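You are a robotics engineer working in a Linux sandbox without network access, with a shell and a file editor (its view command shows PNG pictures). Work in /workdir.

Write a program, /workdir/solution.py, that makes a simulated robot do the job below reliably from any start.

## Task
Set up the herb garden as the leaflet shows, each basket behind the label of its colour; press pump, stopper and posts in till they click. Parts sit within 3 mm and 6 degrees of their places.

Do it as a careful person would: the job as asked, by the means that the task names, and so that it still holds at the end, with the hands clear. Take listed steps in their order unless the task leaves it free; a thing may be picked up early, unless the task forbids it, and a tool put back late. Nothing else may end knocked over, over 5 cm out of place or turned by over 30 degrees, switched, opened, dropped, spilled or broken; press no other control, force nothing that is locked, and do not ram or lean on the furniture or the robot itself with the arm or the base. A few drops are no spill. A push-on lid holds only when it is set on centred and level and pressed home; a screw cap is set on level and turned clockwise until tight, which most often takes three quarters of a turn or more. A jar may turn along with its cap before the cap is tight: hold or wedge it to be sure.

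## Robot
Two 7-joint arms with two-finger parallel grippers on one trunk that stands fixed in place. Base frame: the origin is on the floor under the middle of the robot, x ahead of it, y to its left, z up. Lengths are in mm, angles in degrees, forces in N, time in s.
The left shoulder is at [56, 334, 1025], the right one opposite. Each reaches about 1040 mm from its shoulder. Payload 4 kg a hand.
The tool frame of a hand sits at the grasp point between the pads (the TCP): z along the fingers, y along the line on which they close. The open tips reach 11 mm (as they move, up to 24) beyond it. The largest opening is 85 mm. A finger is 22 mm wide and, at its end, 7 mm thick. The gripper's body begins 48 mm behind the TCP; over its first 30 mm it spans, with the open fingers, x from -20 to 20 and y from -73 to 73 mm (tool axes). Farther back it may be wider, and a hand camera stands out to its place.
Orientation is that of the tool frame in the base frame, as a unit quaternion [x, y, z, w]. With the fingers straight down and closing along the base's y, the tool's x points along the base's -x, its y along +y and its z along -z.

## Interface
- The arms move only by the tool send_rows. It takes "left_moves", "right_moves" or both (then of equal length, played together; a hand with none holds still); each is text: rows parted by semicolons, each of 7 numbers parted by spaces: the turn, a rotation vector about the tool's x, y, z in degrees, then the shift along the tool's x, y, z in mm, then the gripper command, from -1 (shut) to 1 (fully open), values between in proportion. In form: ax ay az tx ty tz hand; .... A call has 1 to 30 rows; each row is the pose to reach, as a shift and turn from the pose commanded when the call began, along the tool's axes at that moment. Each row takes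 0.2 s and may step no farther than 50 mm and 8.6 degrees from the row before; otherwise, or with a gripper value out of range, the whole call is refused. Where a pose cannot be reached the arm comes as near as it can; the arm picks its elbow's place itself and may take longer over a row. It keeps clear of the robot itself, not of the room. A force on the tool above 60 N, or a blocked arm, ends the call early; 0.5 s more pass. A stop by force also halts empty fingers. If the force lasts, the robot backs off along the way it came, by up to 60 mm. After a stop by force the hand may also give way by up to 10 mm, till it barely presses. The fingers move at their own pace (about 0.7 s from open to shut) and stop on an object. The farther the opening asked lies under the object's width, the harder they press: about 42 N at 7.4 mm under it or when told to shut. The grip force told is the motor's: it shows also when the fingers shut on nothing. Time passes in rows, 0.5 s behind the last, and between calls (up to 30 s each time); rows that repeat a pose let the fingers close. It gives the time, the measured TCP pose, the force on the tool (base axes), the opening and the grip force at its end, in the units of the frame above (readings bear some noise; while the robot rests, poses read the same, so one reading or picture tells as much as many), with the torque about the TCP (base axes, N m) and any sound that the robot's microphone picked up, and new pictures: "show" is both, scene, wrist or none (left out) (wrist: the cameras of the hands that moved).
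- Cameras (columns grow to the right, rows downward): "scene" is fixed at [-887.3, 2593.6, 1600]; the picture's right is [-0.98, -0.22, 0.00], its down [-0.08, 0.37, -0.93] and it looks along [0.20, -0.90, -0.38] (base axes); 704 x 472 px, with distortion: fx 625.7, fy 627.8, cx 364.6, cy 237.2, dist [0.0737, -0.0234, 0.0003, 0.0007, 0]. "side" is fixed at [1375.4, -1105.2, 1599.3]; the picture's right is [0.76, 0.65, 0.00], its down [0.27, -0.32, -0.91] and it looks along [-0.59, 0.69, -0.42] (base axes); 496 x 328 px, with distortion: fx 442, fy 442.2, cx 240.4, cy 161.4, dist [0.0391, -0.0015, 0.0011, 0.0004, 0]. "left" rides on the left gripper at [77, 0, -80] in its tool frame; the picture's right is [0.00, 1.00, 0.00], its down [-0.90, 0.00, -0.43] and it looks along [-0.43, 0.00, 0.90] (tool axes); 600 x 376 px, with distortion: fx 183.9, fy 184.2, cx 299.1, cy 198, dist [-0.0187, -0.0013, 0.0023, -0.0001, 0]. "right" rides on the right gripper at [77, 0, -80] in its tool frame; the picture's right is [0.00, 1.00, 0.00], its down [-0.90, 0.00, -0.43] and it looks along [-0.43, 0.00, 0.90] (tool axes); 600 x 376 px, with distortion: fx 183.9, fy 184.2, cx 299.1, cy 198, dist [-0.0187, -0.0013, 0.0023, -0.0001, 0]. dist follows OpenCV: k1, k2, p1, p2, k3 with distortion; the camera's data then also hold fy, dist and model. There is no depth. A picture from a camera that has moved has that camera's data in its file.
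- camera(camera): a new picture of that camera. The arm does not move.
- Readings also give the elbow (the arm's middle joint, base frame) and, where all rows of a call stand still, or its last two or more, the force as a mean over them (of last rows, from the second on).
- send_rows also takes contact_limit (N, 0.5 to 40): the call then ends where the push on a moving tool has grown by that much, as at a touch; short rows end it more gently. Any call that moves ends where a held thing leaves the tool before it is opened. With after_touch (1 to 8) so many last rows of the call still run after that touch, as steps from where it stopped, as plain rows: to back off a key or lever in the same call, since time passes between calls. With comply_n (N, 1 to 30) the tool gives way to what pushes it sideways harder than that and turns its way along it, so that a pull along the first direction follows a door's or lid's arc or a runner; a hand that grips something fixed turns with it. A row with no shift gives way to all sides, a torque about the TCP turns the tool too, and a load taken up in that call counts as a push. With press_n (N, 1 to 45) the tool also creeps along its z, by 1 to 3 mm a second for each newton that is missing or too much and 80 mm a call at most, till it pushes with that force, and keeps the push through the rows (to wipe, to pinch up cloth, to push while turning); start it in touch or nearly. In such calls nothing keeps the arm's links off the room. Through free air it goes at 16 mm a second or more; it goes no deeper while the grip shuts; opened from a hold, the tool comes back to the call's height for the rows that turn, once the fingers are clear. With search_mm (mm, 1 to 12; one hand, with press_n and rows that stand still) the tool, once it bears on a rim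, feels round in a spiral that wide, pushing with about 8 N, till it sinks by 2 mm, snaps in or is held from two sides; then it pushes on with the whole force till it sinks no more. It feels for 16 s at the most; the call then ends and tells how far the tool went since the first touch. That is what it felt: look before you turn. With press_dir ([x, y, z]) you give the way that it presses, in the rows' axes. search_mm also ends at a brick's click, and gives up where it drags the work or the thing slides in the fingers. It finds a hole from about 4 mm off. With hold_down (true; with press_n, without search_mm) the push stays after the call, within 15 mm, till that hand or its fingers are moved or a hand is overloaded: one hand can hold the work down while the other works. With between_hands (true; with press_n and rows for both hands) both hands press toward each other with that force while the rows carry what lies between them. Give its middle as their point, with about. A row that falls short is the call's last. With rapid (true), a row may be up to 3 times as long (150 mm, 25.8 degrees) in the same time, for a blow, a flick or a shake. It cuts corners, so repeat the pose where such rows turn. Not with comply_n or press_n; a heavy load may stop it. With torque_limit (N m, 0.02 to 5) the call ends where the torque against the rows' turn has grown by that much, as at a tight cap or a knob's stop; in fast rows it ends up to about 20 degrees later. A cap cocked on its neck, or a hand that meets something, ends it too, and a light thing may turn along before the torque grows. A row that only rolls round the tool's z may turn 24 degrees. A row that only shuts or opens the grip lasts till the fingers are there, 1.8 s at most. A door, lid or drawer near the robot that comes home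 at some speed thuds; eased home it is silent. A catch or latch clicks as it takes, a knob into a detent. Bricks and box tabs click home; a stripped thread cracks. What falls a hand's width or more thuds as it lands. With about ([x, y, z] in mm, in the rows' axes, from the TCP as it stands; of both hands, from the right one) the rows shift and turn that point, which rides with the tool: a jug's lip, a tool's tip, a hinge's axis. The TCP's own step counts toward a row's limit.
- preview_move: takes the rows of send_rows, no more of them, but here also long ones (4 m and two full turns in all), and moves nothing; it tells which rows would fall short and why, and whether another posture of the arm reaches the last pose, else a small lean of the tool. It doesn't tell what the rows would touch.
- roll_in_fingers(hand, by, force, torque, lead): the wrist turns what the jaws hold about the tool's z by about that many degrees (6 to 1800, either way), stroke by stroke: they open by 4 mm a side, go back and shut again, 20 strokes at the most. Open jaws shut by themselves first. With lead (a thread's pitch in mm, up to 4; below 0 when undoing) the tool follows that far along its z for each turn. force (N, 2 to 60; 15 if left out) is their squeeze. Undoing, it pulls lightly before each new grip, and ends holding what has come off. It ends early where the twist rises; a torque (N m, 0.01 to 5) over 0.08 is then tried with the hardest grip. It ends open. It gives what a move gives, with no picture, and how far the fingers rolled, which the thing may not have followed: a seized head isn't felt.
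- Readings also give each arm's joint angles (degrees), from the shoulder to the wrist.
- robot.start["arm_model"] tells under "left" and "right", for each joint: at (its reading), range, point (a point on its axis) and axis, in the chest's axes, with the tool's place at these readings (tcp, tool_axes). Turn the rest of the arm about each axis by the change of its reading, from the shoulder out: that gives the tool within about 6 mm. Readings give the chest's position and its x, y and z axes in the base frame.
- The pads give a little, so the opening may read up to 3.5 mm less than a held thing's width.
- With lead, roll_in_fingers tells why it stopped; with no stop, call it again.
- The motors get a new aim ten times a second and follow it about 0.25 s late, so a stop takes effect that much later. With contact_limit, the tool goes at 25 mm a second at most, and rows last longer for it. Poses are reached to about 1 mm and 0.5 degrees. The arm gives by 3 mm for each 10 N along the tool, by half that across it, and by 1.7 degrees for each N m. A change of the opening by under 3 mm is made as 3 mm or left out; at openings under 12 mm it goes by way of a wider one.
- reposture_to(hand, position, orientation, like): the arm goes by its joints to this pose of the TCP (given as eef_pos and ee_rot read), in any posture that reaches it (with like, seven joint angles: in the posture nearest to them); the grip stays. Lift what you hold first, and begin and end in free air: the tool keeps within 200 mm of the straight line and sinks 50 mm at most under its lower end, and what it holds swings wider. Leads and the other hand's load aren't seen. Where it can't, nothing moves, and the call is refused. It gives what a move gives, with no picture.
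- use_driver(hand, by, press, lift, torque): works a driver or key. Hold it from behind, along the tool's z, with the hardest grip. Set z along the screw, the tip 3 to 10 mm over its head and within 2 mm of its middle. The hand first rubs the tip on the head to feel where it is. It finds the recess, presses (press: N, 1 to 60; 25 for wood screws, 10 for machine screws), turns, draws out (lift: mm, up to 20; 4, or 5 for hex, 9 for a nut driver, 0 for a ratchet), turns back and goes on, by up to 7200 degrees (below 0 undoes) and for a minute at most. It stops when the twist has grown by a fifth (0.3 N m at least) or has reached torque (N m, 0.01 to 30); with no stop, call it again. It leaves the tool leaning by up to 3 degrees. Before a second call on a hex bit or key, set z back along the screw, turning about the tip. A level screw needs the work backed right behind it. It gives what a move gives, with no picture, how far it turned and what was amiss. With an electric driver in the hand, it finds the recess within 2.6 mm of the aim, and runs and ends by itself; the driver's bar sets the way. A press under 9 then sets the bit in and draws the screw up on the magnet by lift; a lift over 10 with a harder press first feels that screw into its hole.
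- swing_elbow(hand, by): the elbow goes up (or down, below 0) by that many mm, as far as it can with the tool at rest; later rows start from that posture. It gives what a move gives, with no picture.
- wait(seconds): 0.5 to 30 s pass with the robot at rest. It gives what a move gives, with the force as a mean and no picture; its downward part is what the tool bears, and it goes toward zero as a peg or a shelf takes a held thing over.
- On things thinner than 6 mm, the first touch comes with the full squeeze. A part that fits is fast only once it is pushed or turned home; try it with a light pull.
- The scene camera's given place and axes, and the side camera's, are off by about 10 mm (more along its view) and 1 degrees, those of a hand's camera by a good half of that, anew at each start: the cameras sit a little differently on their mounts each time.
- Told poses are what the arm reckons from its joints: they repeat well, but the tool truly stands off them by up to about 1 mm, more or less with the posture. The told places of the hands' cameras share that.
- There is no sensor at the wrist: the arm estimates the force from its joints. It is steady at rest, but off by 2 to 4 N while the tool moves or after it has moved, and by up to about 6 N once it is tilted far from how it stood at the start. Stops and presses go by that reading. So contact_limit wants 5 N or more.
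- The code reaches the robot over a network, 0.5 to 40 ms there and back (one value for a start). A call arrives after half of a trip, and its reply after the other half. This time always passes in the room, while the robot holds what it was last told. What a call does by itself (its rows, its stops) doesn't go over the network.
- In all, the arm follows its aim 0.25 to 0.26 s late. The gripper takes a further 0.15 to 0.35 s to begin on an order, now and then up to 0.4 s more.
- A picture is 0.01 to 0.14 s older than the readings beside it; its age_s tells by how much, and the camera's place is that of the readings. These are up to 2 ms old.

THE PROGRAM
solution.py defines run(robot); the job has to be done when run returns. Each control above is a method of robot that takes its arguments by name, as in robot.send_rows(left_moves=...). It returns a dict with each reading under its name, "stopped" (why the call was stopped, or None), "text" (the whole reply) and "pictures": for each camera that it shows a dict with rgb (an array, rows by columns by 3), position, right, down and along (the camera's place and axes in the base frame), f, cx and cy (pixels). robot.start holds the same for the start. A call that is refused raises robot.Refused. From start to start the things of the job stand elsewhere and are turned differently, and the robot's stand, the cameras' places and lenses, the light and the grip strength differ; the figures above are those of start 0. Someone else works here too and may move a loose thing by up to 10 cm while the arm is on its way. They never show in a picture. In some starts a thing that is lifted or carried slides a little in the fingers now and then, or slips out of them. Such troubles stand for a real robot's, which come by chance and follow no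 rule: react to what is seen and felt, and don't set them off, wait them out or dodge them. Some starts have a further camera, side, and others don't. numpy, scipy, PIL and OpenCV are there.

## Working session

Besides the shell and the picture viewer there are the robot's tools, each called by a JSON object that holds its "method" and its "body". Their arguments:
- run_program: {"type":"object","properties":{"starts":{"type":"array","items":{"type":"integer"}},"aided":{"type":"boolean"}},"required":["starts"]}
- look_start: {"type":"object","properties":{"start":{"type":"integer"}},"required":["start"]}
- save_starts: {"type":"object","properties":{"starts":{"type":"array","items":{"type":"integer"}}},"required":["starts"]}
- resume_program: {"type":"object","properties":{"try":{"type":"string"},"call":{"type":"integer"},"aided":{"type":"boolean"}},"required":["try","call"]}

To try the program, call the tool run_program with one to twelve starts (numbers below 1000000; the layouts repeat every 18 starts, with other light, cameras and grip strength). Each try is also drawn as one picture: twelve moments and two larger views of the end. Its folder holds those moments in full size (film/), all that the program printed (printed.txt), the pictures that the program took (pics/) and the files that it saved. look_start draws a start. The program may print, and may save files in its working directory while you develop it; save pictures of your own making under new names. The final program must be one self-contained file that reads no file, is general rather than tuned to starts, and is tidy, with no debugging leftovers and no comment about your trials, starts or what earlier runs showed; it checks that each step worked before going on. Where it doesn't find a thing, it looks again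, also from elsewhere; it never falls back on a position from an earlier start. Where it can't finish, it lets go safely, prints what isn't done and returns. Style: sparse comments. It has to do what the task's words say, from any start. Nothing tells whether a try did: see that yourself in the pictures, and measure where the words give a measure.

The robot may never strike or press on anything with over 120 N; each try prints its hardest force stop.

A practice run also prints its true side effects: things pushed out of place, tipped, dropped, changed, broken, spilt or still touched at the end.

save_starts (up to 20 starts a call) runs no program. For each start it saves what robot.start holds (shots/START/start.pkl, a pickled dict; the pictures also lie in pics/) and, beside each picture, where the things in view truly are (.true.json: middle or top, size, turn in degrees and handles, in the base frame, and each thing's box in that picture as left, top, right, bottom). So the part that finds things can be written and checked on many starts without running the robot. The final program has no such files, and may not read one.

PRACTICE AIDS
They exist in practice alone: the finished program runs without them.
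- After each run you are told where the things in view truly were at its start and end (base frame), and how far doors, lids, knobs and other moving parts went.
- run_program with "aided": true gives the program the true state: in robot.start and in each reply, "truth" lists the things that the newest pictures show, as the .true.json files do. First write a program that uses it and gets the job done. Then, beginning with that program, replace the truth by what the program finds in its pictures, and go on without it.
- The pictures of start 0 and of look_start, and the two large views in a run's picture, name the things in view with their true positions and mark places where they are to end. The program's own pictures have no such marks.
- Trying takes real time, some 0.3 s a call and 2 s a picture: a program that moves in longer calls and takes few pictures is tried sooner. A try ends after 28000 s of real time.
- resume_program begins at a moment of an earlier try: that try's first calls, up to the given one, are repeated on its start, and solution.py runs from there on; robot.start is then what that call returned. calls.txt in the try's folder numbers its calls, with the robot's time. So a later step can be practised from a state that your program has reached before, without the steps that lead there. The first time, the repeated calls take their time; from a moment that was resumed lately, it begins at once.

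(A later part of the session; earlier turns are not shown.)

```bash
cd /workdir/dev && cat src/40_view.py src/50_fit.py src/55_find.py
```

```text
# ---------------------------------------------------------------- pictures

BOARD_RGB = vec(220, 200, 158)


def above(value, limit, soft):
    return np.clip(0.5 + (value - limit) / (2 * soft), 0, 1)


# By log lightness, log red / green and log blue / green, in a picture balanced on the board.
COLOUR_RULES = {
    "green": lambda l, r, b: above(-r, 0.15, 0.12) * above(-b, 0.3, 0.15),
    "purple": lambda l, r, b: above(r, 0.18, 0.1) * above(b, 0.2, 0.15),
    "blue": lambda l, r, b: above(-r, 0.16, 0.1) * above(b, 0.12, 0.1),
    "yellow": lambda l, r, b: above(-b, 0.7, 0.15) * above(r, -0.05, 0.1),
    "gold": lambda l, r, b: above(-b, 0.77, 0.14) * above(r, 0.15, 0.1),
    "brown": lambda l, r, b: above(-l, -4.7, 0.2) * above(r, 0.22, 0.08) * above(2 * r + b, 0.22, 0.1) * above(-b, 0.05, 0.1),
    "black": lambda l, r, b: above(-l, -4.75, 0.25) * above(-np.abs(r), -0.24 - 0.15 * (l < 3.6), 0.08) * above(b, -0.45, 0.15),
    "grey": lambda l, r, b: above(-l, -5.1, 0.15) * above(-np.abs(r), -0.15, 0.07) * above(-np.abs(b), -0.2, 0.08),
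    "white": lambda l, r, b: above(l, 4.85, 0.2) * above(b + 0.3 * np.maximum(5.3 - l, 0), -0.12, 0.06) * above(-np.abs(r), -0.2, 0.08),
    "clear": lambda l, r, b: above(l, 4.85, 0.2) * above(-np.abs(b - 0.04), -0.2, 0.06) * above(-np.abs(r + 0.075), -0.13, 0.04),
}


def sample(image, pixels):
    """Bilinear values of an image at pixels of any shape (..., 2)."""
    count = pixels.size // 2
    flat = np.zeros((count // 512 + 1, 512, 2), np.float32)
    flat.reshape(-1, 2)[:count] = pixels.reshape(-1, 2)
    values = cv2.remap(image, flat, None, cv2.INTER_LINEAR, borderMode=cv2.BORDER_REPLICATE)
    return values.reshape(-1, *image.shape[2:])[:count].reshape(pixels.shape[:-1] + image.shape[2:])


class View:
    """One picture of a hand's camera."""

    def __init__(self, picture, hand, opening):
        self.hand, self.opening = hand, opening
        self.rgb = np.asarray(picture["rgb"])[..., :3]
        self.focal = vec(picture["f"], picture.get("fy", picture["f"]))
        self.middle = vec(picture["cx"], picture["cy"])
        self.lens = np.resize(np.asarray(picture.get("dist", [0]), float), 5)
        axes = np.column_stack([picture["right"], picture["down"], picture["along"]])
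        self.camera = pose(picture["position"], Rotation.from_matrix(axes).as_matrix())
        self.tool = self.camera @ inverse(CAMERA_MOUNT)
        self.smooth = cv2.GaussianBlur(self.rgb.astype(np.float32), (0, 0), 0.6)
        self.links = finger_links(opening)
        self.gain, self.blind, self.masks, self.likenesses = np.ones(3), False, {}, {}

    def mount(self, error):
        """Sets the camera off its nominal mount by a shift and a turn along the tool's axes."""
        self.camera = self.tool @ pose(CAMERA_MOUNT[:3, 3] + error[:3], turn(error[3:6]) @ CAMERA_MOUNT[:3, :3])

    @property
    def eye(self):
        return self.camera[:3, 3]

    def project(self, P):
        q = to_local(self.camera, P)
        depth = np.maximum(q[..., 2], 1e-3)
        a, b = np.clip(q[..., 0] / depth, -2.6, 2.6), np.clip(q[..., 1] / depth, -2, 2)
        k1, k2, p1, p2, _ = self.lens
        r = a * a + b * b
        k = 1 + k1 * r + k2 * r * r
        flat = np.stack([a * k + 2 * p1 * a * b + p2 * (r + 2 * a * a),
                         b * k + p1 * (r + 2 * b * b) + 2 * p2 * a * b], -1)
        return flat * self.focal + self.middle

    def directions(self, pixels):
        """Rays through pixels, in the camera's axes."""
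        K = vec([self.focal[0], 0, self.middle[0]], [0, self.focal[1], self.middle[1]], Z)
        flat = cv2.undistortPoints(np.vstack([pixels, (0, 0)]).astype(float)[:, None], K, self.lens)[:-1, 0]
        return np.column_stack([flat, np.ones(len(flat))])

    def framed(self, pixels, border=2):
        return ((pixels >= border) & (pixels <= vec(*self.rgb.shape[1::-1]) - 1 - border)).all(-1)

    def behind_fingers(self, P, grow=1.0):
        eye = to_local(self.tool, self.eye)
        way = to_local(self.tool, P) - eye
        hidden = np.zeros(P.shape[:-1], bool)
        for frame, box in self.links:
            t0, t1 = box.span(to_local(frame, eye), way @ frame[:3, :3], grow)
            hidden |= (t0 < t1) & (t0 < 1) & (t1 > 0)
        return hidden

    def sees(self, P, others=()):
        seen = self.framed(self.project(P)) & (not self.blind)
        if seen.any():
            Q = P[seen]
            hidden = self.behind_fingers(Q)
            way = unit(Q - self.eye)
            for part in others:
                near = norm(np.cross(way, part.centre - self.eye)) < part.shape.radius + 3
                if near.any():
                    hidden[near] |= part.hides(self.eye, Q[near])
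            seen[seen] = ~hidden
        return seen

    def outline(self, T, solids):
        """The mask of the pixels that these solids cover."""
        mask = np.zeros(self.rgb.shape[:2], np.uint8)
        for solid in solids:
            corners = to_world(T, solid.hull())
            points = corners[:, None] + np.linspace(0, 1, 5)[:, None, None, None] * (corners - corners[:, None])
            points = points[to_local(self.camera, points)[..., 2] > 5]
            if len(points) > 2:
                cv2.fillConvexPoly(mask, cv2.convexHull(np.round(self.project(points)).astype(np.int32)), 1)
        return cv2.dilate(mask, np.ones((3, 3))) > 0

    def fingers(self):
        return np.any([self.outline(self.tool @ frame, [box]) for frame, box in self.links], axis=0)

    def ranges(self, part):
        """The flat indices of the pixels that show a part, and its distance in each."""
        key = part.kind, part.T.tobytes()
        if key not in self.masks:
            solids = part.shape.solids[part.kind == "board":]
            rows, columns = np.nonzero(self.outline(part.T, solids))
            rays = unit(self.directions(np.column_stack([columns, rows]))) @ self.camera[:3, :3].T
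            far = Shape(solids, part.shape.holes).hits(to_local(part.T, self.eye), rays @ part.T[:3, :3], 1.5)[0]
            self.masks[key] = (rows * self.rgb.shape[1] + columns)[np.isfinite(far)], far[np.isfinite(far)]
        return self.masks[key]

    @staticmethod
    def features(rgb):
        q = np.log(rgb + 10)
        return q.mean(-1), q[..., 0] - q[..., 1], q[..., 2] - q[..., 1]

    def balanced(self):
        """The picture in the usual light. A clipped colour that may be the board's is taken for that."""
        rgb = self.smooth * np.float32(self.gain)
        level = rgb[..., 2:] / np.float32(BOARD_RGB[2])
        clipped = (self.smooth > 250) & (self.smooth[..., 2:] < 246) & (level < 1.25)
        return np.maximum(rgb, clipped * level * np.float32(BOARD_RGB))

    def likeness(self, colour):
        """For each pixel, from 0 to 1, how well it matches the colour."""
        if colour not in COLOUR_RULES:
            return np.ones((1, 1), np.float32)
        if colour not in self.likenesses:
            self.likenesses = dict(list(self.likenesses.items())[-1:])
            self.likenesses[colour] = np.float32(COLOUR_RULES[colour](*self.features(self.balanced())))
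        return self.likenesses[colour]


def board_colours(views):
    P = vec(*itertools.product(range(540, 800, 13), range(-290, 300, 20), [BOARD_Z]))
    return np.vstack([sample(view.smooth, view.project(P[view.sees(P)])) for view in views])


def washed_out(views):
    return np.mean(board_colours(views).min(1) > 245) > 0.6


def board_gain(views):
    """The factors that give the board its usual colour in these pictures."""
    rgb = board_colours(views)
    _, red, blue = View.features(rgb)
    rgb = rgb[(np.abs(red - 0.12) < 0.2) & (np.abs(blue + 0.3) < 0.24)]
    unclipped = rgb[rgb.max(1) < 248]
    if len(unclipped) < 50:
        return np.ones(3)
    lit, unclipped = (some[some[:, 2] >= np.percentile(some[:, 2], 25)] for some in (rgb, unclipped))
    return BOARD_RGB / np.median(unclipped / unclipped[:, 2:], axis=0) / np.median(lit[:, 2])


# ---------------------------------------------------------------- fitting a part to pictures

def own_edges(shape, eye, step):
    """The edges seen from eye: points, tangents, the outside's side (+1, -1 or 0) and the solid."""
    lines = [s.edges(eye, step) for s in shape.solids + shape.holes + shape.marks]
    P, tangent = np.vstack([p for p, _ in lines]), np.vstack([t for _, t in lines])
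    way = P - eye
    seen = (shape.hits(eye, way, -0.3)[0] > 1) & (np.abs(angle(way, tangent) - 90) < 78)
    P, tangent, way = P[seen], tangent[seen], way[seen]
    across = unit(np.cross(way, tangent))
    (t_left, left), (t_right, right) = (shape.hits(eye, way + 0.5 * side * across) for side in (1, -1))
    side = np.isinf(t_left).astype(int) - np.isinf(t_right)
    seen, solid = np.isfinite(np.minimum(t_left, t_right)), np.where(t_left < t_right, left, right)
    flat = norm(across[:, :2]) if isinstance(shape.solids[0], Cone) else np.abs(across[:, :2]).sum(1)
    P -= ((solid == 0) * side * shape.rounding * (flat + np.abs(across[:, 2]) - 1))[:, None] * across
    return P[seen], tangent[seen], side[seen], solid[seen]


class Edges:
    """The expected edges of a part and its riders in some pictures, and the steps of colour found across them."""

    def __init__(self, part, views, others, reach):
        offsets = np.arange(-reach - 2, reach + 2.1, 0.5)
        group = [part] + [rider.at(part.T @ rider.on_base) for rider in part.riders]
        others = [other for other in [*others, *group] if other not in part.riders]
        rows = [self.in_view(member, part.centre, view, [other for other in others if other is not member], offsets)
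                for member in group for view in views]
        self.slope, self.offset, self.strength, outer, colour = (np.concatenate(column) for column in zip(*rows))
        share = np.bincount(colour, minlength=1) / max(len(colour), 1)
        self.weight = np.where(outer, 1, 0.4) * np.clip(0.3 / share[colour], 1, 4)

    @staticmethod
    def in_view(part, pivot, view, others, offsets):
        shape, T = part.shape, part.T
        step = max(2.2 * norm(part.centre - view.eye) / view.focal[0], shape.radius / 30)
        P, tangent, side, solid = own_edges(shape, to_local(T, view.eye), step)
        P, tangent = to_world(T, P), tangent @ T[:3, :3].T
        keep = view.sees(P, others) & ((side != 0) | (part.kind != "dome"))
        P, tangent, side, solid = P[keep], tangent[keep], side[keep], solid[keep]
        pixel = view.project(P)
        jacobian = np.stack([view.project(P + 0.1 * axis) - pixel for axis in (X, Y, Z)], -1) / 0.1
        along = unit(np.einsum("nij,nj->ni", jacobian, tangent))
        normal = along[:, ::-1] * [-1, 1] * np.where(side == 0, 1, side)[:, None]
        line = pixel[:, None] + offsets[:, None] * normal[:, None]
        rgb = sum(sample(view.smooth, line + k * along[:, None]) for k in (-0.8, 0, 0.8)) / 3
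        change = norm(rgb[:, 4:-2] - rgb[:, 2:-4])
        before, peak, after = change[:, :-2], change[:, 1:-1], change[:, 2:]
        is_peak = (peak > before) & (peak >= after)
        offset = offsets[4:-4] + 0.25 * (before - after) / np.minimum(before - 2 * peak + after, -1e-6) * is_peak
        match = np.zeros(line.shape[:2])
        for i, colour in enumerate(part.colours):
            match[solid == i] = sample(view.likeness(colour), line[solid == i])
        inner, outer = match[:, :-8], match[:, 8:]
        gate = np.where(side[:, None] == 0, np.maximum(inner, outer), inner)
        faint = 2 + 0.04 * (rgb * (rgb < 250))[:, 4:-4].mean(-1)
        strength = is_peak * peak ** 2 / (peak ** 2 + faint ** 2) * (0.15 + 0.85 * gate)
        strength *= np.sqrt(peak / np.maximum(peak.max(1, keepdims=True, initial=0), 1e-6))
        push = np.einsum("ni,nij->nj", normal, jacobian)
        slope = np.hstack([push, np.radians(np.cross(P - pivot, push))])
        colour, unclipped = np.array([part.colours.index(c) for c in part.colours])[solid], (rgb[:, 2:-2] < 246).any((1, 2))
        return [column[unclipped] for column in (slope, offset, strength, side != 0, colour)]

    def agreement(self, move=np.zeros(6), width=0.7):
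        miss = self.offset - (self.slope @ move)[:, None]
        return self.strength * np.exp(-0.5 * (miss / width) ** 2), miss


def moved(part, move):
    """The part's pose after a shift and a turn about its middle."""
    R = turn(move[3:])
    return pose(part.centre + move[:3] + R @ (part.T[:3, 3] - part.centre), R @ part.T[:3, :3])


def freedom(shift=(0, 0, 0), tilt=(0, 0, 0), R=np.eye(3)):
    """Columns: the shifts and turns along R's axes by which a pose is in doubt."""
    return np.kron(np.eye(2), R) * np.r_[shift, tilt]


def refine(part, views, others, doubt, widths=(2.5, 1.3, 0.7)):
    """The part, moved so that its edges lie on those in the pictures, and how well they do."""
    total = np.zeros(doubt.shape[1])
    for width in widths:
        edges = Edges(part, views, others, int(2 * width + 2))
        slope, step = edges.slope @ doubt, np.zeros(len(total))
        for _ in range(6):
            weight, miss = edges.agreement(doubt @ step, width)
            weight /= (weight.sum(1, keepdims=True) + 0.15) * 3 * width ** 2
            stiffness = (slope.T * weight.sum(1)) @ slope + np.eye(len(step))
            step += np.linalg.solve(stiffness, slope.T @ (weight * miss).sum(1) - total - step)
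        total += step
        part = part.at(moved(part, doubt @ step))
    best = edges.agreement(doubt @ step)[0].max(1, initial=0)
    part.count = len(best)
    part.score = np.average(np.r_[best, 0], weights=np.r_[edges.weight, 2])
    part.spread = np.sqrt(np.diag(doubt @ np.linalg.inv(stiffness) @ doubt.T))
    return part


# ---------------------------------------------------------------- finding a part

WORK_SPACE = vec((470, -640, TABLE_Z - 4), (920, 640, 876))
LOOK_ALIKE = [{"white", "clear"}, {"white", "grey"}, {"grey", "black"}, {"yellow", "gold"}]
# The ways that a part may rest, as turns about its own x and y.
ATTITUDES = {
    "tank": [(0, 0)],
    "deck": [(0, 0), (0, 165)],
    "bar": [(0, 0), (0, 22), (0, 90), (0, 180)],
    "pump": [(0, 0), (0, 90), (90, 0)],
    "stopper": [(0, 0), (0, 60), (0, 120), (0, 180)],
    "basket": [(0, 0), (0, 30), (0, 75), (0, 180)],
    "plug": [(0, 0), (0, 25), (0, 86), (0, 180)],
    "dome": [(0, 0), (0, 25), (0, 90), (0, 180)],
    "post": [(0, 0), (0, 90)],
}


class Volume:
    """A box of space, cut into cells on which the pictures vote by colour."""

    CELL = 4.0

    def __init__(self, views, low, high):
        self.axes = [np.arange(a, b, self.CELL, dtype=np.float32) for a, b in zip(low, high)]
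        self.views, self.low = views, vec(*low)
        self.pixels = np.zeros((len(views), *map(len, self.axes)), np.int32)
        for view, pixels in zip(views, self.pixels):
            for x, index in zip(self.axes[0], pixels):
                pixel = np.round(view.project(np.stack(np.broadcast_arrays(x, *np.ix_(*self.axes[1:])), -1)))
                index[:] = (pixel[..., 1] * view.rgb.shape[1] + pixel[..., 0]) * view.framed(pixel, 1)

    def votes(self, colour, known):
        """For each cell, the share of the pictures that show the colour there."""
        yes, count = np.zeros((2, *self.pixels.shape[1:]), np.float32)
        for view, index in zip(self.views, self.pixels):
            free = np.where(view.fingers, 0, 9999).astype(np.float32).ravel()
            free[0] = 0
            for part in known:
                pixels, distance = view.ranges(part)
                alike = any(c == colour or {c, colour} in LOOK_ALIKE for c in part.colours)
                free[pixels] = 0 if alike else np.minimum(free[pixels], distance)
            seen = sum(np.ix_(*[(axis - np.float32(at)) ** 2 for axis, at in zip(self.axes, view.eye)])) < (free ** 2).take(index)
            yes += seen * view.likeness(colour).take(index)
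            count += seen
        return yes / (count + 0.15 * len(self.views))

    def guesses(self, part, known, places):
        """Poses of the part that fit the votes: at the best few places, several ways to rest."""
        shape, votes = part.shape, self.votes(part.key_colour, known)
        stride = 2 if part.kind in ("tank", "deck", "bar") else 1
        coarse = votes[::stride, ::stride, ::stride]
        around = ndimage.uniform_filter(coarse, (25, 25, 1) if stride > 1 else (17, 17, 1))
        best = np.argsort(around - coarse, axis=None)[:12000 if stride > 1 else 3000]
        cells = np.column_stack(np.unravel_index(best, coarse.shape)) * stride
        margin = int((2 * shape.radius + 10) / self.CELL)
        votes = np.pad((255 * votes).astype(np.uint8), margin, "edge")
        steps = np.array(votes.strides) // votes.itemsize
        start, anchors = ((cells + margin) @ steps)[:, None], self.low + cells * self.CELL
        starts, scores = [], []
        for tilt in ATTITUDES[part.kind]:
            inside, outside, anchor = template(part.kind, tilt)
            for yaw in yaws(part.kind, tilt):
                R = turn(yaw * Z) @ turn((*tilt, 0))
                within, without = (votes.take(start + np.round((P - anchor) @ R.T / self.CELL).astype(int) @ steps).mean(1)
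                                   for P in (inside, outside))
                foot = anchors[:, 2] + ((shape.hull - anchor) @ R[2]).min()
                sunk = np.abs(foot - BOARD_Z) if part.kind == "tank" else TABLE_Z - foot
                scores.append(np.float32((within - without) / 255 - 0.02 * np.maximum(sunk - 3, 0)))
                starts.append((tilt, yaw, pose(-R @ anchor, R)))
        scores, found = np.array(scores), []
        first, apart = scores.max(), 45 if part.kind in ("pump", "post") else 90
        for _ in range(places):
            top = scores.max()
            if top < max(0.5 * first, 0.04):
                break
            near = np.flatnonzero(norm(anchors - anchors[scores.max(0).argmax()]) < np.clip(shape.radius, 22, 40))
            taken = []
            for i in np.argsort(-scores[:, near].max(1)):
                tilt, yaw, T = starts[i]
                j = near[scores[i, near].argmax()]
                if scores[i, j] > 0.65 * top and all(t != tilt or abs((y - yaw + 180) % 360 - 180) >= apart for t, y in taken):
                    taken.append((tilt, yaw))
                    found.append(grounded(shape, shifted(T, anchors[j]), known))
            scores[:, near] = -1
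        return found


def yaws(kind, tilt):
    if kind == "tank":
        return range(-40, 41, 4)
    if kind in ROUND and tilt[1] % 180 == 0:
        return [0]
    symmetric = kind in ("pump", "bar") and tilt[1] % 180 == tilt[0] == 0
    return range(0, 180 if symmetric else 360, {"deck": 6, "bar": 5, "post": 6}.get(kind, 15))


@functools.cache
def template(kind, tilt):
    """Points just inside and just outside the sides of the part's key colour, and a point well within."""
    part = Part(kind, "green")
    body = Shape([s for s, c in zip(part.shape.solids, part.colours) if c == part.key_colour][:1 if kind == "deck" else 3])
    P = body.centre + (body.size + 14) * np.random.default_rng(0).uniform(-0.5, 0.5, (20000, 3))
    anchor = {"tank": vec(25, 118, 61), "deck": vec(8, 34, 9)}.get(kind, body.centre)
    if kind == "tank":
        P[:, 2] = anchor[2]
    distance = body.distance(P)
    normal = unit(np.stack([body.distance(P + 0.01 * axis) - distance for axis in (X, Y, Z)], -1))
    facing = normal @ turn((*tilt, 0)).T
    shell = (distance > 3) & (distance < 7) & (np.abs(facing[:, 2]) < 0.5)
    picks = np.concatenate([np.flatnonzero(shell & (facing @ side > 0.7))[:24] for side in (X, Y, -X, -Y)])
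    return (P - (distance + 3)[:, None] * normal)[picks], P[picks], anchor


def grounded(shape, T, known):
    """The pose set down on the board or the table, if it is near that."""
    P = to_world(T, shape.skin)
    over = np.all([other.distance(P * (1, 1, 0) + (BOARD_Z - 6) * Z) < 0 for other in known if other.kind == "board"], axis=0)
    height = (P[:, 2] - np.where(over, BOARD_Z, TABLE_Z)).min()
    return shifted(T, -height * (abs(height) < 14) * Z)


def support_gap(part, known):
    """How far the part floats over what could bear it; below 0 where it sinks in."""
    P = to_world(part.T, part.shape.skin)
    rooms = [P[:, 2].min() - TABLE_Z]
    for other in known:
        if norm(other.centre - part.centre) < other.shape.radius + part.shape.radius:
            Q = to_world(other.T, other.shape.skin)
            rooms += [other.shape.carved_distance(to_local(other.T, P)).min(), part.shape.carved_distance(to_local(part.T, Q)).min()]
    return min(rooms)


def merit(fit, known, slack=2.5):
    gap = 0 if fit.kind == "tank" else support_gap(fit, known)
    return (fit.score - 0.2 - 0.04 * max(gap - slack, 2 * (-gap - slack), 0)) * np.sqrt(fit.count)


def outlet_seen(fit, views):
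    """From 0 to 1, how well the pictures show a pump's outlet where the fit has it."""
    P = to_world(fit.T, np.outer((29, 32, 35), Z))
    return np.mean([sample(view.likeness("blue"), view.project(P)) for view in views]) if fit.kind == "pump" else 0


def levelled(fit, views, known):
    """The fit set flat on one of its faces, where the pictures bear that out."""
    up = fit.T[2, :3]
    flat = np.round(up) * (Z if fit.kind in ROUND else 1)
    if flat.any() and angle(up, flat) < 12:
        start = fit.at(moved(fit, np.r_[0, 0, 0, rotvec_of(swing(fit.T[:3, :3] @ flat, Z))]))
        level = refine(start, views, known, freedom((3, 3, 3), (0, 0, 3)), (1.3, 0.7))
        if level.score > 0.93 * fit.score or fit.kind == "tank":
            return level
    return fit


def find(part, volume, known, places=3, guesses=()):
    """The pose of the part that suits the pictures best, as a fit; None if nothing has its colour."""
    def nearest(T):
        return sorted(volume.views, key=lambda view: norm(view.eye - T[:3, 3]))[:9]

    def rank(fit, slack):
        familiar = part.T is not None and misplacement(fit, part.T) < 5
        return merit(fit, known, slack) + 8 * outlet_seen(fit, nearest(fit.T)) + familiar

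    doubt, stride = freedom((6, 6, 6), (10, 10, 10)), 1 + (len(volume.views) > 5)
    rough = [refine(part.at(T), nearest(T)[::stride], known, doubt, (4, 2.5, 1.5)) for T in [*guesses, *volume.guesses(part, known, places)]]
    rough.sort(key=lambda fit: -rank(fit, 4))
    distinct = [fit for i, fit in enumerate(rough) if all(misplacement(fit, other.T) > 3 for other in rough[:i])]
    fits = [levelled(refine(fit, volume.views, known, doubt), volume.views, known) for fit in distinct[:4]]
    return max(fits, key=lambda fit: rank(fit, 2.5), default=None)
```

```bash
cd /workdir/dev && cat src/60_plan.py src/70_arm.py
```

```text
# ---------------------------------------------------------------- choosing grasps and ways

SHOULDERS = {"left": vec(56, 334, 1025), "right": vec(56, -334, 1025)}
UPPER_ARM, FOREARM, HAND_LENGTH, REACH = 421, 314, 310, 728
BACK_LINE = 845
LEAST_PLAY = 9
# Where a part may be held: the line of closing, a point between the pads, the width there and a cost.
HOLDS = {
    "pump": [(axis, (0, 0, z), width, z / 2 - 8) for axis, width in ((Y, 40), (X, 25.4)) for z in (16, 19.5)],
    "deck": [(side * Y, (30, 0, 23), 50, 0) for side in (1, -1)] + [(side * X, (30, 0, 23), 10, 0) for side in (1, -1)],
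    "stopper": [(Y, (0, 0, 18), 14, 0), (Y, (0, 0, 7.5), 28, 8)],
    "basket": [(Y, (0, 0, 46), 36.8, 0), (Y, (0, 0, 37.5), 45, 8)],
    "plug": [(Y, (0, 0, 42), 23.5, 0), (Y, (0, 0, 30), 23, 3)],
    "dome": [(Y, (0, 0, 13), 44.6, 0)],
    "post": [(Y, (0, 0, 104), 15, 0), (Y, (0, 0, 75), 15, 2)],
    "bar": [(X, (0, y, z), 44, abs(y) / 8 + z - 10) for y, z in ((0, 10), (0, 13), (-25, 10), (25, 10))]
    + [(Z, (x, 0, 8), 16, 3) for x in (-12, 12)],
}
# How far the pads' tips reach past that point, and how far their middle lies beside it.
BITES = [(11, 0), (7.5, 0), (4.5, 0)] + [(a, side * b) for a, b in ((7, 4), (5, 5), (3.3, 6.5)) for side in (1, -1)]
# The plug is let go this far over its seat, where the fingers are still clear of the basket.
DROP = {"plug": 9}

# The tilts at which a part can be let go. From a slant of 30 degrees, dome and stopper fall upright.
RESTING_TILTS = {"pump": (0, 90), "dome": (0, 30), "basket": (0, 73), "plug": (0, 85.6), "post": (90,),
                 "stopper": (0, 30, 117), "bar": (0, 90, -90), "deck": (0,)}

Leg = collections.namedtuple("Leg", "cost hand width pick target last")


@functools.cache
def grasps(kind):
    """The tool poses in a part's frame at which it can be held, with their widths and costs."""
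    shape, found = SHAPES[kind], []
    pad = vec(*itertools.product(np.linspace(-12.2, 12.2, 13), [60], np.linspace(-37, 1.2, 19)))
    for (axis, point, nominal, cost), pitch, (past, beside) in itertools.product(HOLDS[kind], range(0, 360, 10), BITES):
        z = turn(axis * pitch) @ (X if axis[2] else Z)
        R = np.column_stack([np.cross(axis, z), axis, z])
        tips = point + R @ (beside, 0, past)
        width = 2 * (60 - Shape(shape.solids).hits(to_world(pose(tips, R), pad), -axis)[0].min())
        G = pose(tips - z * tip_reach(nominal), R)
        if abs(width - nominal) < 1.5:
            hand = np.vstack([hand_points(round(nominal) + play)[PAD_POINTS:] for play in (0, LEAST_PLAY)])
            if (shape.distance(to_world(G, hand[:, :3])) > hand[:, 3]).all():
                found.append((G, width, cost + 10 / past + 6 / (11 - abs(beside))))
    return tuple(np.array(column) for column in zip(*found))


def gaps(tools, points, obstacles, back=BACK_LINE):
    """For each tool pose, the room left to the table, to the things at its back and to each obstacle."""
    if len(tools) * len(points) > 200000:
        return np.hstack([gaps(some, points, obstacles, back) for some in np.array_split(tools, 2)])
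    tools, points = np.float32(tools), np.float32(points)
    P, size = points[:, :3] @ tools[:, :3, :3].transpose(0, 2, 1) + tools[:, None, :3, 3], points[:, 3]
    low = P[..., 2] - size
    behind = back + 0.5 * np.maximum(P[..., 2] - BOARD_Z - 30, 0) - P[..., 0] - size
    rooms = [low.min(1) - TABLE_Z, behind.min(1)]
    for part in obstacles:
        corners = to_world(part.T, part.shape.hull)
        n, m = np.nonzero(low < corners[:, 2].max() + 25)
        Q, margin = P[n, m], size[m, None] + 25
        near = ((Q > corners.min(0) - margin) & (Q < corners.max(0) + margin)).all(1)
        rooms.append(np.full(len(tools), 25.0))
        np.minimum.at(rooms[-1], n[near], part.distance(Q[near]) - size[m[near]])
    return np.minimum(rooms, 25)


def wrist_of(hand, tools):
    return tools[..., :3, 3] - HAND_LENGTH * tools[..., :3, 2] - SHOULDERS[hand]


def twist_of(hand, tools):
    """The turn of the tool about its z, from where the camera is on the side away from the shoulder; and that heading."""
    wrist = wrist_of(hand, tools)
    heading = np.degrees(np.arctan2(wrist[..., 1], wrist[..., 0]))
    twist = np.degrees(np.arctan2(tools[..., 1, 0] + tools[..., 0, 1], tools[..., 0, 0] - tools[..., 1, 1]))
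    return (twist - heading + 180) % 360 - 180, heading


def strain(hand, tools, lift, slack=0):
    """A cost for the arm's posture at each tool pose; infinite out of its reach."""
    wrist, z = wrist_of(hand, tools), tools[..., :3, 2]
    span = norm(wrist)
    reach = np.maximum(span, norm(wrist + lift * Z))
    along = (UPPER_ARM ** 2 - FOREARM ** 2 + span ** 2) / (2 * span)
    up = unit(Z - unit(wrist) * unit(wrist)[..., 2:])
    elbow = unit(wrist) * along[..., None] + up * np.sqrt(np.maximum(UPPER_ARM ** 2 - along ** 2, 0))[..., None]
    tilt, twist = angle(z, -Z), np.abs(twist_of(hand, tools)[0])
    cost = (np.maximum(reach - 670, 0) / 35) ** 2 + (np.maximum(450 - span, 0) / 50) ** 2 + (tilt / 50) ** 2 + (twist / 80) ** 2
    able = (reach < REACH + 6 * slack) & (span > 300) & (wrist[..., 0] > 180) & (tilt < 103 + slack) & (twist < 166 + slack)
    return np.where(able & (angle(wrist - elbow, z) < 108) & (np.abs(tools[..., 2, 1]) < 0.6), cost, np.inf)


def stances(kind, T, G, widths, obstacles, hands=HANDS, slack=0):
    """For each hand and grasp of a part at T, the least cost over the part's symmetries, and that tool pose."""
    tools = T @ symmetries(kind)[None] @ G[:, None]
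    costs = np.array([strain(hand, tools, 35 if kind == "bar" else 60, slack) for hand in hands])
    costs += 3 * np.maximum(-tools[..., 2, 0], 0)
    back = max(BACK_LINE, to_world(T, SHAPES[kind].hull)[:, 0].max() + 25)
    obstacles = [part for part in obstacles if norm(part.centre - T[:3, 3]) < part.shape.radius + 330]
    for width in np.unique(np.round(widths)):
        hand = np.vstack([hand_points(width)[:PAD_POINTS], hand_points(width + LEAST_PLAY)])
        for points in (hand[::9], hand):
            g, s = np.nonzero(np.isfinite(costs).any(0) & (np.round(widths) == width)[:, None])
            rooms = gaps(tools[g, s], points, obstacles, back)
            crowding = (5 / (np.maximum(rooms, 0) + 1.5) - 5 / 26.5).sum(0) * (points is hand)
            costs[:, g, s] += np.where(rooms.min(0) < -slack, np.inf, crowding)
    return costs.min(2), tools[np.arange(len(G)), costs.argmin(2)]


def resting_places(part, obstacles):
    """Free poses on the board in which the part can be set down to be taken anew."""
    board = next(other for other in obstacles if other.kind == "board")
    spots = to_world(board.T, vec(*itertools.product(range(-90, 31, 15), range(-330, 331, 15), [12])))
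    room = np.min([other.distance(spots + 20 * Z) for other in obstacles if other is not board], axis=0)
    room = np.minimum(room, np.min([s.distance(to_local(board.T, spots)) for s in board.shape.solids[1:]], axis=0))
    worth = np.minimum(room, 110) - 0.08 * np.abs(spots[:, 1]) - 0.3 * np.abs(spots[:, 0] - 630)
    best = worth.argmax()
    second = np.argmax(worth - 999 * (norm(spots - spots[best]) < 150))
    here = np.clip(to_local(board.T, part.centre), (-100, -380, 12), (70, 380, 12))
    places = []
    for spot, tilt in itertools.product((spots[best], spots[second], to_world(board.T, here))[:2 + (part.shape.radius > 100)],
                                        RESTING_TILTS[part.kind]):
        for yaw in range(0, 360, 30)[:12 if tilt or part.kind == "deck" else 1 if part.kind in ROUND else 6]:
            R = turn(yaw * Z) @ turn(tilt * Y)
            places.append(pose(spot - R @ part.shape.centre, R))
            places[-1][2, 3] = spot[2] - (part.shape.hull @ R[2]).min()
    if part.kind == "dome":
        # Upside down on a plug, it is high enough for the hand to turn it over.
        places += [other.T @ pose((other.shape.size + part.shape.size) * Z, turn(180 * X))
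                   for other in obstacles if other.kind == "plug" and other.placed]
    rooms = gaps(np.array([shifted(T, 7 * Z) for T in places]), np.pad(part.shape.skin, ((0, 0), (0, 1))), obstacles).min(0)
    return [T for T, room in zip(places, rooms) if room > 6]


def route(part, goal, obstacles, shun=(), direct=False, handicaps=(0, 0)):
    """The first leg of the cheapest way to bring a part to its goal (None: out of the way), by resting places if need be."""
    G, widths, quality = grasps(part.kind)
    poses = [part.T] if goal is None else [part.T, shifted(goal, (DROP.get(part.kind, 0) - 3 * (part.kind in CLICKING)) * Z)]
    costs, tools = map(list, zip(*[stances(part.kind, T, G, widths, obstacles) for T in poses]))
    for i, name in enumerate(HANDS):
        costs[0][i] += handicaps[i]
        for T in (T for shunned, T in shun if shunned == name):
            costs[0][i] += 5 * (np.abs(tools[0][i] - T) / (0.3, 0.3, 0.3, 25) < 1).all((1, 2))
    if not np.isfinite(costs[0]).any():
        return None
    if goal is None or (costs[0] + costs[1] + quality).min() > 26:
        if direct:
            return None
        for T in resting_places(part, obstacles):
            poses.append(T)
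            costs.append(stances(part.kind, T, G, widths, obstacles)[0])
    costs = np.array(costs)
    legs = (costs[:, None] + costs[None] + quality).reshape(len(poses), len(poses), -1) + 6
    remaining = np.full(len(poses), np.inf)
    remaining[slice(1, None) if goal is None else 1] = 0
    for _ in range(3):
        remaining[1:] = np.minimum(remaining, (legs.min(2) + remaining).min(1))[1:]
    total = legs[0] + remaining[:, None]
    if not np.isfinite(total.min()):
        return None
    place, hand, grasp = np.unravel_index(total.argmin(), costs.shape)
    return Leg(total.min(), HANDS[hand], widths[grasp], tools[0][hand, grasp], poses[place], goal is not None and place == 1)


def between(hand, stops, step=35, turn_step=6.5):
    """Tool poses along the stops, such that the wrist never winds through its rear."""
    marks = vec(*[np.r_[T[:3, 3], rotvec_of(swing(-Z, T[:3, 2])), sum(twist_of(hand, T))] for T in stops])
    poses = []
    for a, b in zip(marks, marks[1:]):
        count = int(max(norm(b[:3] - a[:3]) / step, (norm(b[3:6] - a[3:6]) + abs(b[6] - a[6])) / turn_step)) + 1
        poses += [pose(c[:3], turn(c[3:6]) @ orientation(c[6], 0)) for c in np.linspace(a, b, count + 1)[1:]]
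    return poses


def way(hand, start, end, points, obstacles):
    """Stops from start to end: straight up, across at the least safe height, straight down."""
    def raised(T, height):
        wrist = wrist_of(hand, T)
        most = np.sqrt(max((REACH + 2) ** 2 - norm(wrist[:2]) ** 2, 0)) - wrist[2]
        return shifted(T, max(min(height - T[2, 3], most), 0) * Z)

    options = []
    for height in [0, *np.arange(min(start[2, 3], end[2, 3]) + 20, 1100, 20)]:
        first, last = raised(start, height), raised(end, height)
        line = between(hand, [first, last], 10, 3)
        for back in (0, 70, 140)[:3 if len(line) > 8 else 1]:
            middle = [raised(shifted(line[len(line) * k // 4], -back * X), height) for k in (1, 3)] if height else []
            stops = [start, first, *middle, last, end]
            length = sum(norm(b[:3, 3] - a[:3, 3]) for a, b in zip(stops, stops[1:]))
            options.append((length + back, stops))
    best = None
    for length, stops in sorted(options, key=lambda option: option[0]):
        if best and length > best[0]:
            break
        tools = np.array(between(hand, stops[1:-1], 12, 4))
        room = gaps(tools, points, obstacles, max(BACK_LINE, start[0, 3], end[0, 3]) + 45).min()
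        cost = length + 60 * max(18 - room, 0) + 60 * max(norm(wrist_of(hand, tools)).max() - REACH - 4, 0)
        if best is None or cost < best[0]:
            best = cost, room, stops
    return best[2] if best[1] > 2 else None


def vantages(hand, part, obstacles, count):
    """Tool poses from which the camera sees the part from close by and from different sides."""
    wrist = part.centre - SHOULDERS[hand]
    heading = np.degrees(np.arctan2(wrist[1], wrist[0]))
    tools = []
    for tilt, bearing, aside, height in itertools.product((20, 35, 50), range(0, 360, 30), (50, 100, 150), (180, 230, 290)):
        R = orientation(heading, tilt)
        tools.append(pose(part.centre + turn(bearing * Z) @ (aside, 0, height) - R @ CAMERA_MOUNT[:3, 3], R))
    tools = np.array(tools)
    eyes = (tools @ CAMERA_MOUNT)[:, :3, 3]
    sight = np.einsum("nij,ni->nj", (tools @ CAMERA_MOUNT)[:, :3, :3], part.centre - eyes)
    right, down = sight[:, :2].T / sight[:, 2]
    cost = 0.4 * strain(hand, tools, 0) + norm(sight) / 60 + 8 * np.maximum(down, 0) + 4 * np.maximum(np.abs(right) - 0.7, 0)
    cost += 6 * np.maximum(-down - 0.6, 0) + 99 * (gaps(tools, hand_points(FULL_OPENING), [part, *obstacles]).min(0) < 20)
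    P = to_world(part.T, part.shape.skin[::len(part.shape.skin) // 30 + 1])
    hidden = np.any([other.hides(eyes[:, None], P[None] + 2 * Z, 0) for other in obstacles], axis=0)
    cost += 8 * hidden.mean(1)
    chosen = []
    for _ in range(count):
        chosen.append(cost.argmin())
        cost = cost + 0.25 * np.maximum(55 - angle(eyes - part.centre, eyes[chosen[-1]] - part.centre), 0)
    return tools[chosen]


# ---------------------------------------------------------------- moving an arm

SETTLING_ROWS = 3


class Setback(Exception):
    """A step has gone wrong."""


class OutOfReach(Setback):
    """There is no way to a pose."""


class Slipped(Setback):
    """The held part has left the fingers."""


class Arm:
    def __init__(self, robot, name):
        self.robot, self.name, self.reply = robot, name, robot.start
        self.side = np.sign(SHOULDERS[name][1])
        self.offset, self.mount, self.gain, self.unloaded = np.zeros(3), np.zeros(6), np.ones(3), np.zeros(3)
        self.command, self.aim, self.clicked, self.blind = self.pose, FULL_OPENING, False, False
        self.rest = pose((450, 550 * self.side, 1050), orientation(0, 15))

    def read(self, key):
        return np.asarray(self.reply[f"{self.name}_{key}"], float)

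    @property
    def pose(self):
        return pose(self.read("eef_pos") + self.offset, Rotation.from_quat(self.read("ee_rot")).as_matrix())

    @property
    def opening(self):
        return float(self.read("gripper_width"))

    @property
    def empty(self):
        return self.read("grip_force") < 0.4 or self.opening < 3

    @property
    def load(self):
        return self.read("wrist_force") - self.unloaded

    def note(self, reply):
        self.reply = reply
        for sound in re.findall("snap|pop", str(reply.get("heard"))):
            self.clicked = sound == "snap"
        return reply["stopped"]

    def rows(self, poses):
        rows, rotvec = [], np.zeros(3)
        for step in inverse(self.command) @ np.array(poses):
            short = rotvec_of(step[:3, :3])
            rotvec = min(short, short - 360 * unit(short), key=lambda r: norm(r - rotvec))
            rows.append(" ".join(f"{v:.4f}" for v in (*rotvec, *step[:3, 3], 2 * self.aim / FULL_OPENING - 1)))
        return {f"{self.name}_moves": "; ".join(rows)}

    def send(self, poses, **options):
        """Plays the poses as one call; returns why it was stopped, if it was."""
        stopped = self.note(self.robot.send_rows(**self.rows(poses), **options))
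        self.command = self.pose if stopped else poses[-1]
        if "left the tool" in str(stopped):
            raise Slipped("it has left the fingers")
        return stopped

    def path(self, stops, step=35):
        poses, start = [], self.command
        for stop in stops:
            if np.abs(stop - start).max() > 0.002:
                poses += between(self.name, [start, stop], step)[:-1] + [stop]
            start = stop
        return poses

    def follow(self, stops, step=35):
        """Moves through free air, and keeps the reckoned command in line with the readings."""
        poses = self.path(stops, step)
        for i in range(0, len(poses), 24):
            some = poses[i:i + 24]
            stopped = self.send(some + some[-1:] * SETTLING_ROWS)
            if stopped:
                raise Setback(stopped)
            miss = inverse(self.command) @ self.pose
            shift, tilt = miss[:3, 3], rotvec_of(miss[:3, :3])
            share = 0.3 if norm(shift) < 2 and norm(tilt) < 0.5 else 1
            self.command = self.command @ pose(share * shift, turn(share * tilt))
            if norm(shift) > 12 or norm(tilt) > 2:
                raise Setback(f"the {self.name} arm fell short")

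    def reach(self, T):
        """A short move that ends precisely."""
        for _ in range(3):
            self.follow([T], 15)
            if norm(self.pose[:3, 3] - T[:3, 3]) < 1.4 and norm(rotvec_of(T[:3, :3] @ self.pose[:3, :3].T)) < 0.5:
                break

    def able(self, stops):
        poses = self.path(stops)
        poses = poses[::-(len(poses) // 30 + 1)][::-1]
        return not poses or "fall short" not in self.robot.preview_move(**self.rows(poses))["text"]

    def unwind(self, T, elbow):
        """Goes to T by the joints, into a posture with the elbow swung out by that many degrees."""
        twist, heading = twist_of(self.name, T)
        like = [-self.side * heading - 0.45 * elbow, 30, -elbow, 90, elbow, 55, np.clip(-self.side * twist - elbow / 2, -150, 150)]
        self.reply = self.robot.reposture_to(hand=self.name, position=(T[:3, 3] - self.offset).tolist(), like=list(map(float, like)),
                                             orientation=Rotation.from_matrix(T[:3, :3]).as_quat().tolist())
        self.command = self.pose
        if self.reply["stopped"]:
            raise Setback(self.reply["stopped"])

    def face_away(self):
        """Rolls the tool, the way that unwinds the wrist, till its camera is on the far side."""
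        model = self.robot.start["arm_model"][self.name]
        winding = self.read("joint angles")[6] * np.sign(np.dot(model["axis"][6], model["tool_axes"][2]))
        x, y, _ = self.command[0, :3]
        roll = min(np.degrees(np.arctan2(y, x)) + vec(-360, 0, 360), key=lambda roll: abs(winding + roll))
        self.send([self.command @ pose(R=turn(roll * share * Z)) for share in np.linspace(0, 1, 13)[1:]])

    def grip(self, opening):
        self.aim = float(np.clip(opening, 0, FULL_OPENING))
        with contextlib.suppress(Slipped):
            self.send([self.command])
        self.note(self.robot.wait(seconds=0.5))

    def pinch(self, width, force):
        """Grips a soft thing by trial, no closer than it takes to feel this force."""
        for under in np.arange(1, 4, 0.35):
            self.grip(width - under)
            if self.read("grip_force") > force:
                return
            self.grip(width + 4)

    def feel_down(self, T):
        """Goes down to T till the tool meets something; returns the height that is left."""
        self.unloaded = self.read("wrist_force")
        for _ in range(4):
            height = self.pose[2, 3]
            if not self.send(between(self.name, [self.command, T], 5), contact_limit=7):
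                break
            self.command = shifted(T, (self.pose[2, 3] - T[2, 3]) * Z)
            if height - self.pose[2, 3] < 1:
                break
        return self.pose[2, 3] - T[2, 3]

    def press(self, depths):
        """Bends the arm's spring step by step, so that the tool presses straight down; True after a click."""
        lean, before = np.zeros(3), 1
        for depth in depths:
            if self.clicked or self.load[2] > 50:
                break
            bend = self.command[:3, 3] - self.pose[:3, 3]
            if self.load[2] > 7:
                lean = np.clip((bend + 0.2 * self.load) / max(before, 8), -0.45, 0.45) * (1, 1, 0)
            self.send(self.path([shifted(self.command, depth * (lean - Z) - bend)], 3), contact_limit=40)
            before = depth
        self.ease()
        return self.clicked

    def ease(self):
        """Lets the arm's spring go back, straight, so that the tool no longer presses."""
        if norm(self.command[:3, 3] - self.pose[:3, 3]) > 1.5:
            self.send(self.path([pose(self.pose[:3, 3], self.command[:3, :3])], 5))

    def view(self):
        view = View(self.robot.camera(camera=self.name)["pictures"][self.name], self.name, self.opening)
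        view.mount(self.mount)
        view.gain, view.blind, view.offset = self.gain, self.blind, view.tool[:3, 3] - self.read("eef_pos")
        return view

    def calibrate(self, views):
        """Learns from some first pictures how the camera sits and what colours it shows."""
        self.offset, self.blind = np.median([view.offset for view in views], axis=0), washed_out(views)
        self.mount, self.gain = mount_error(views), board_gain(views)
        for view in views:
            view.mount(self.mount)
            view.gain = self.gain
```

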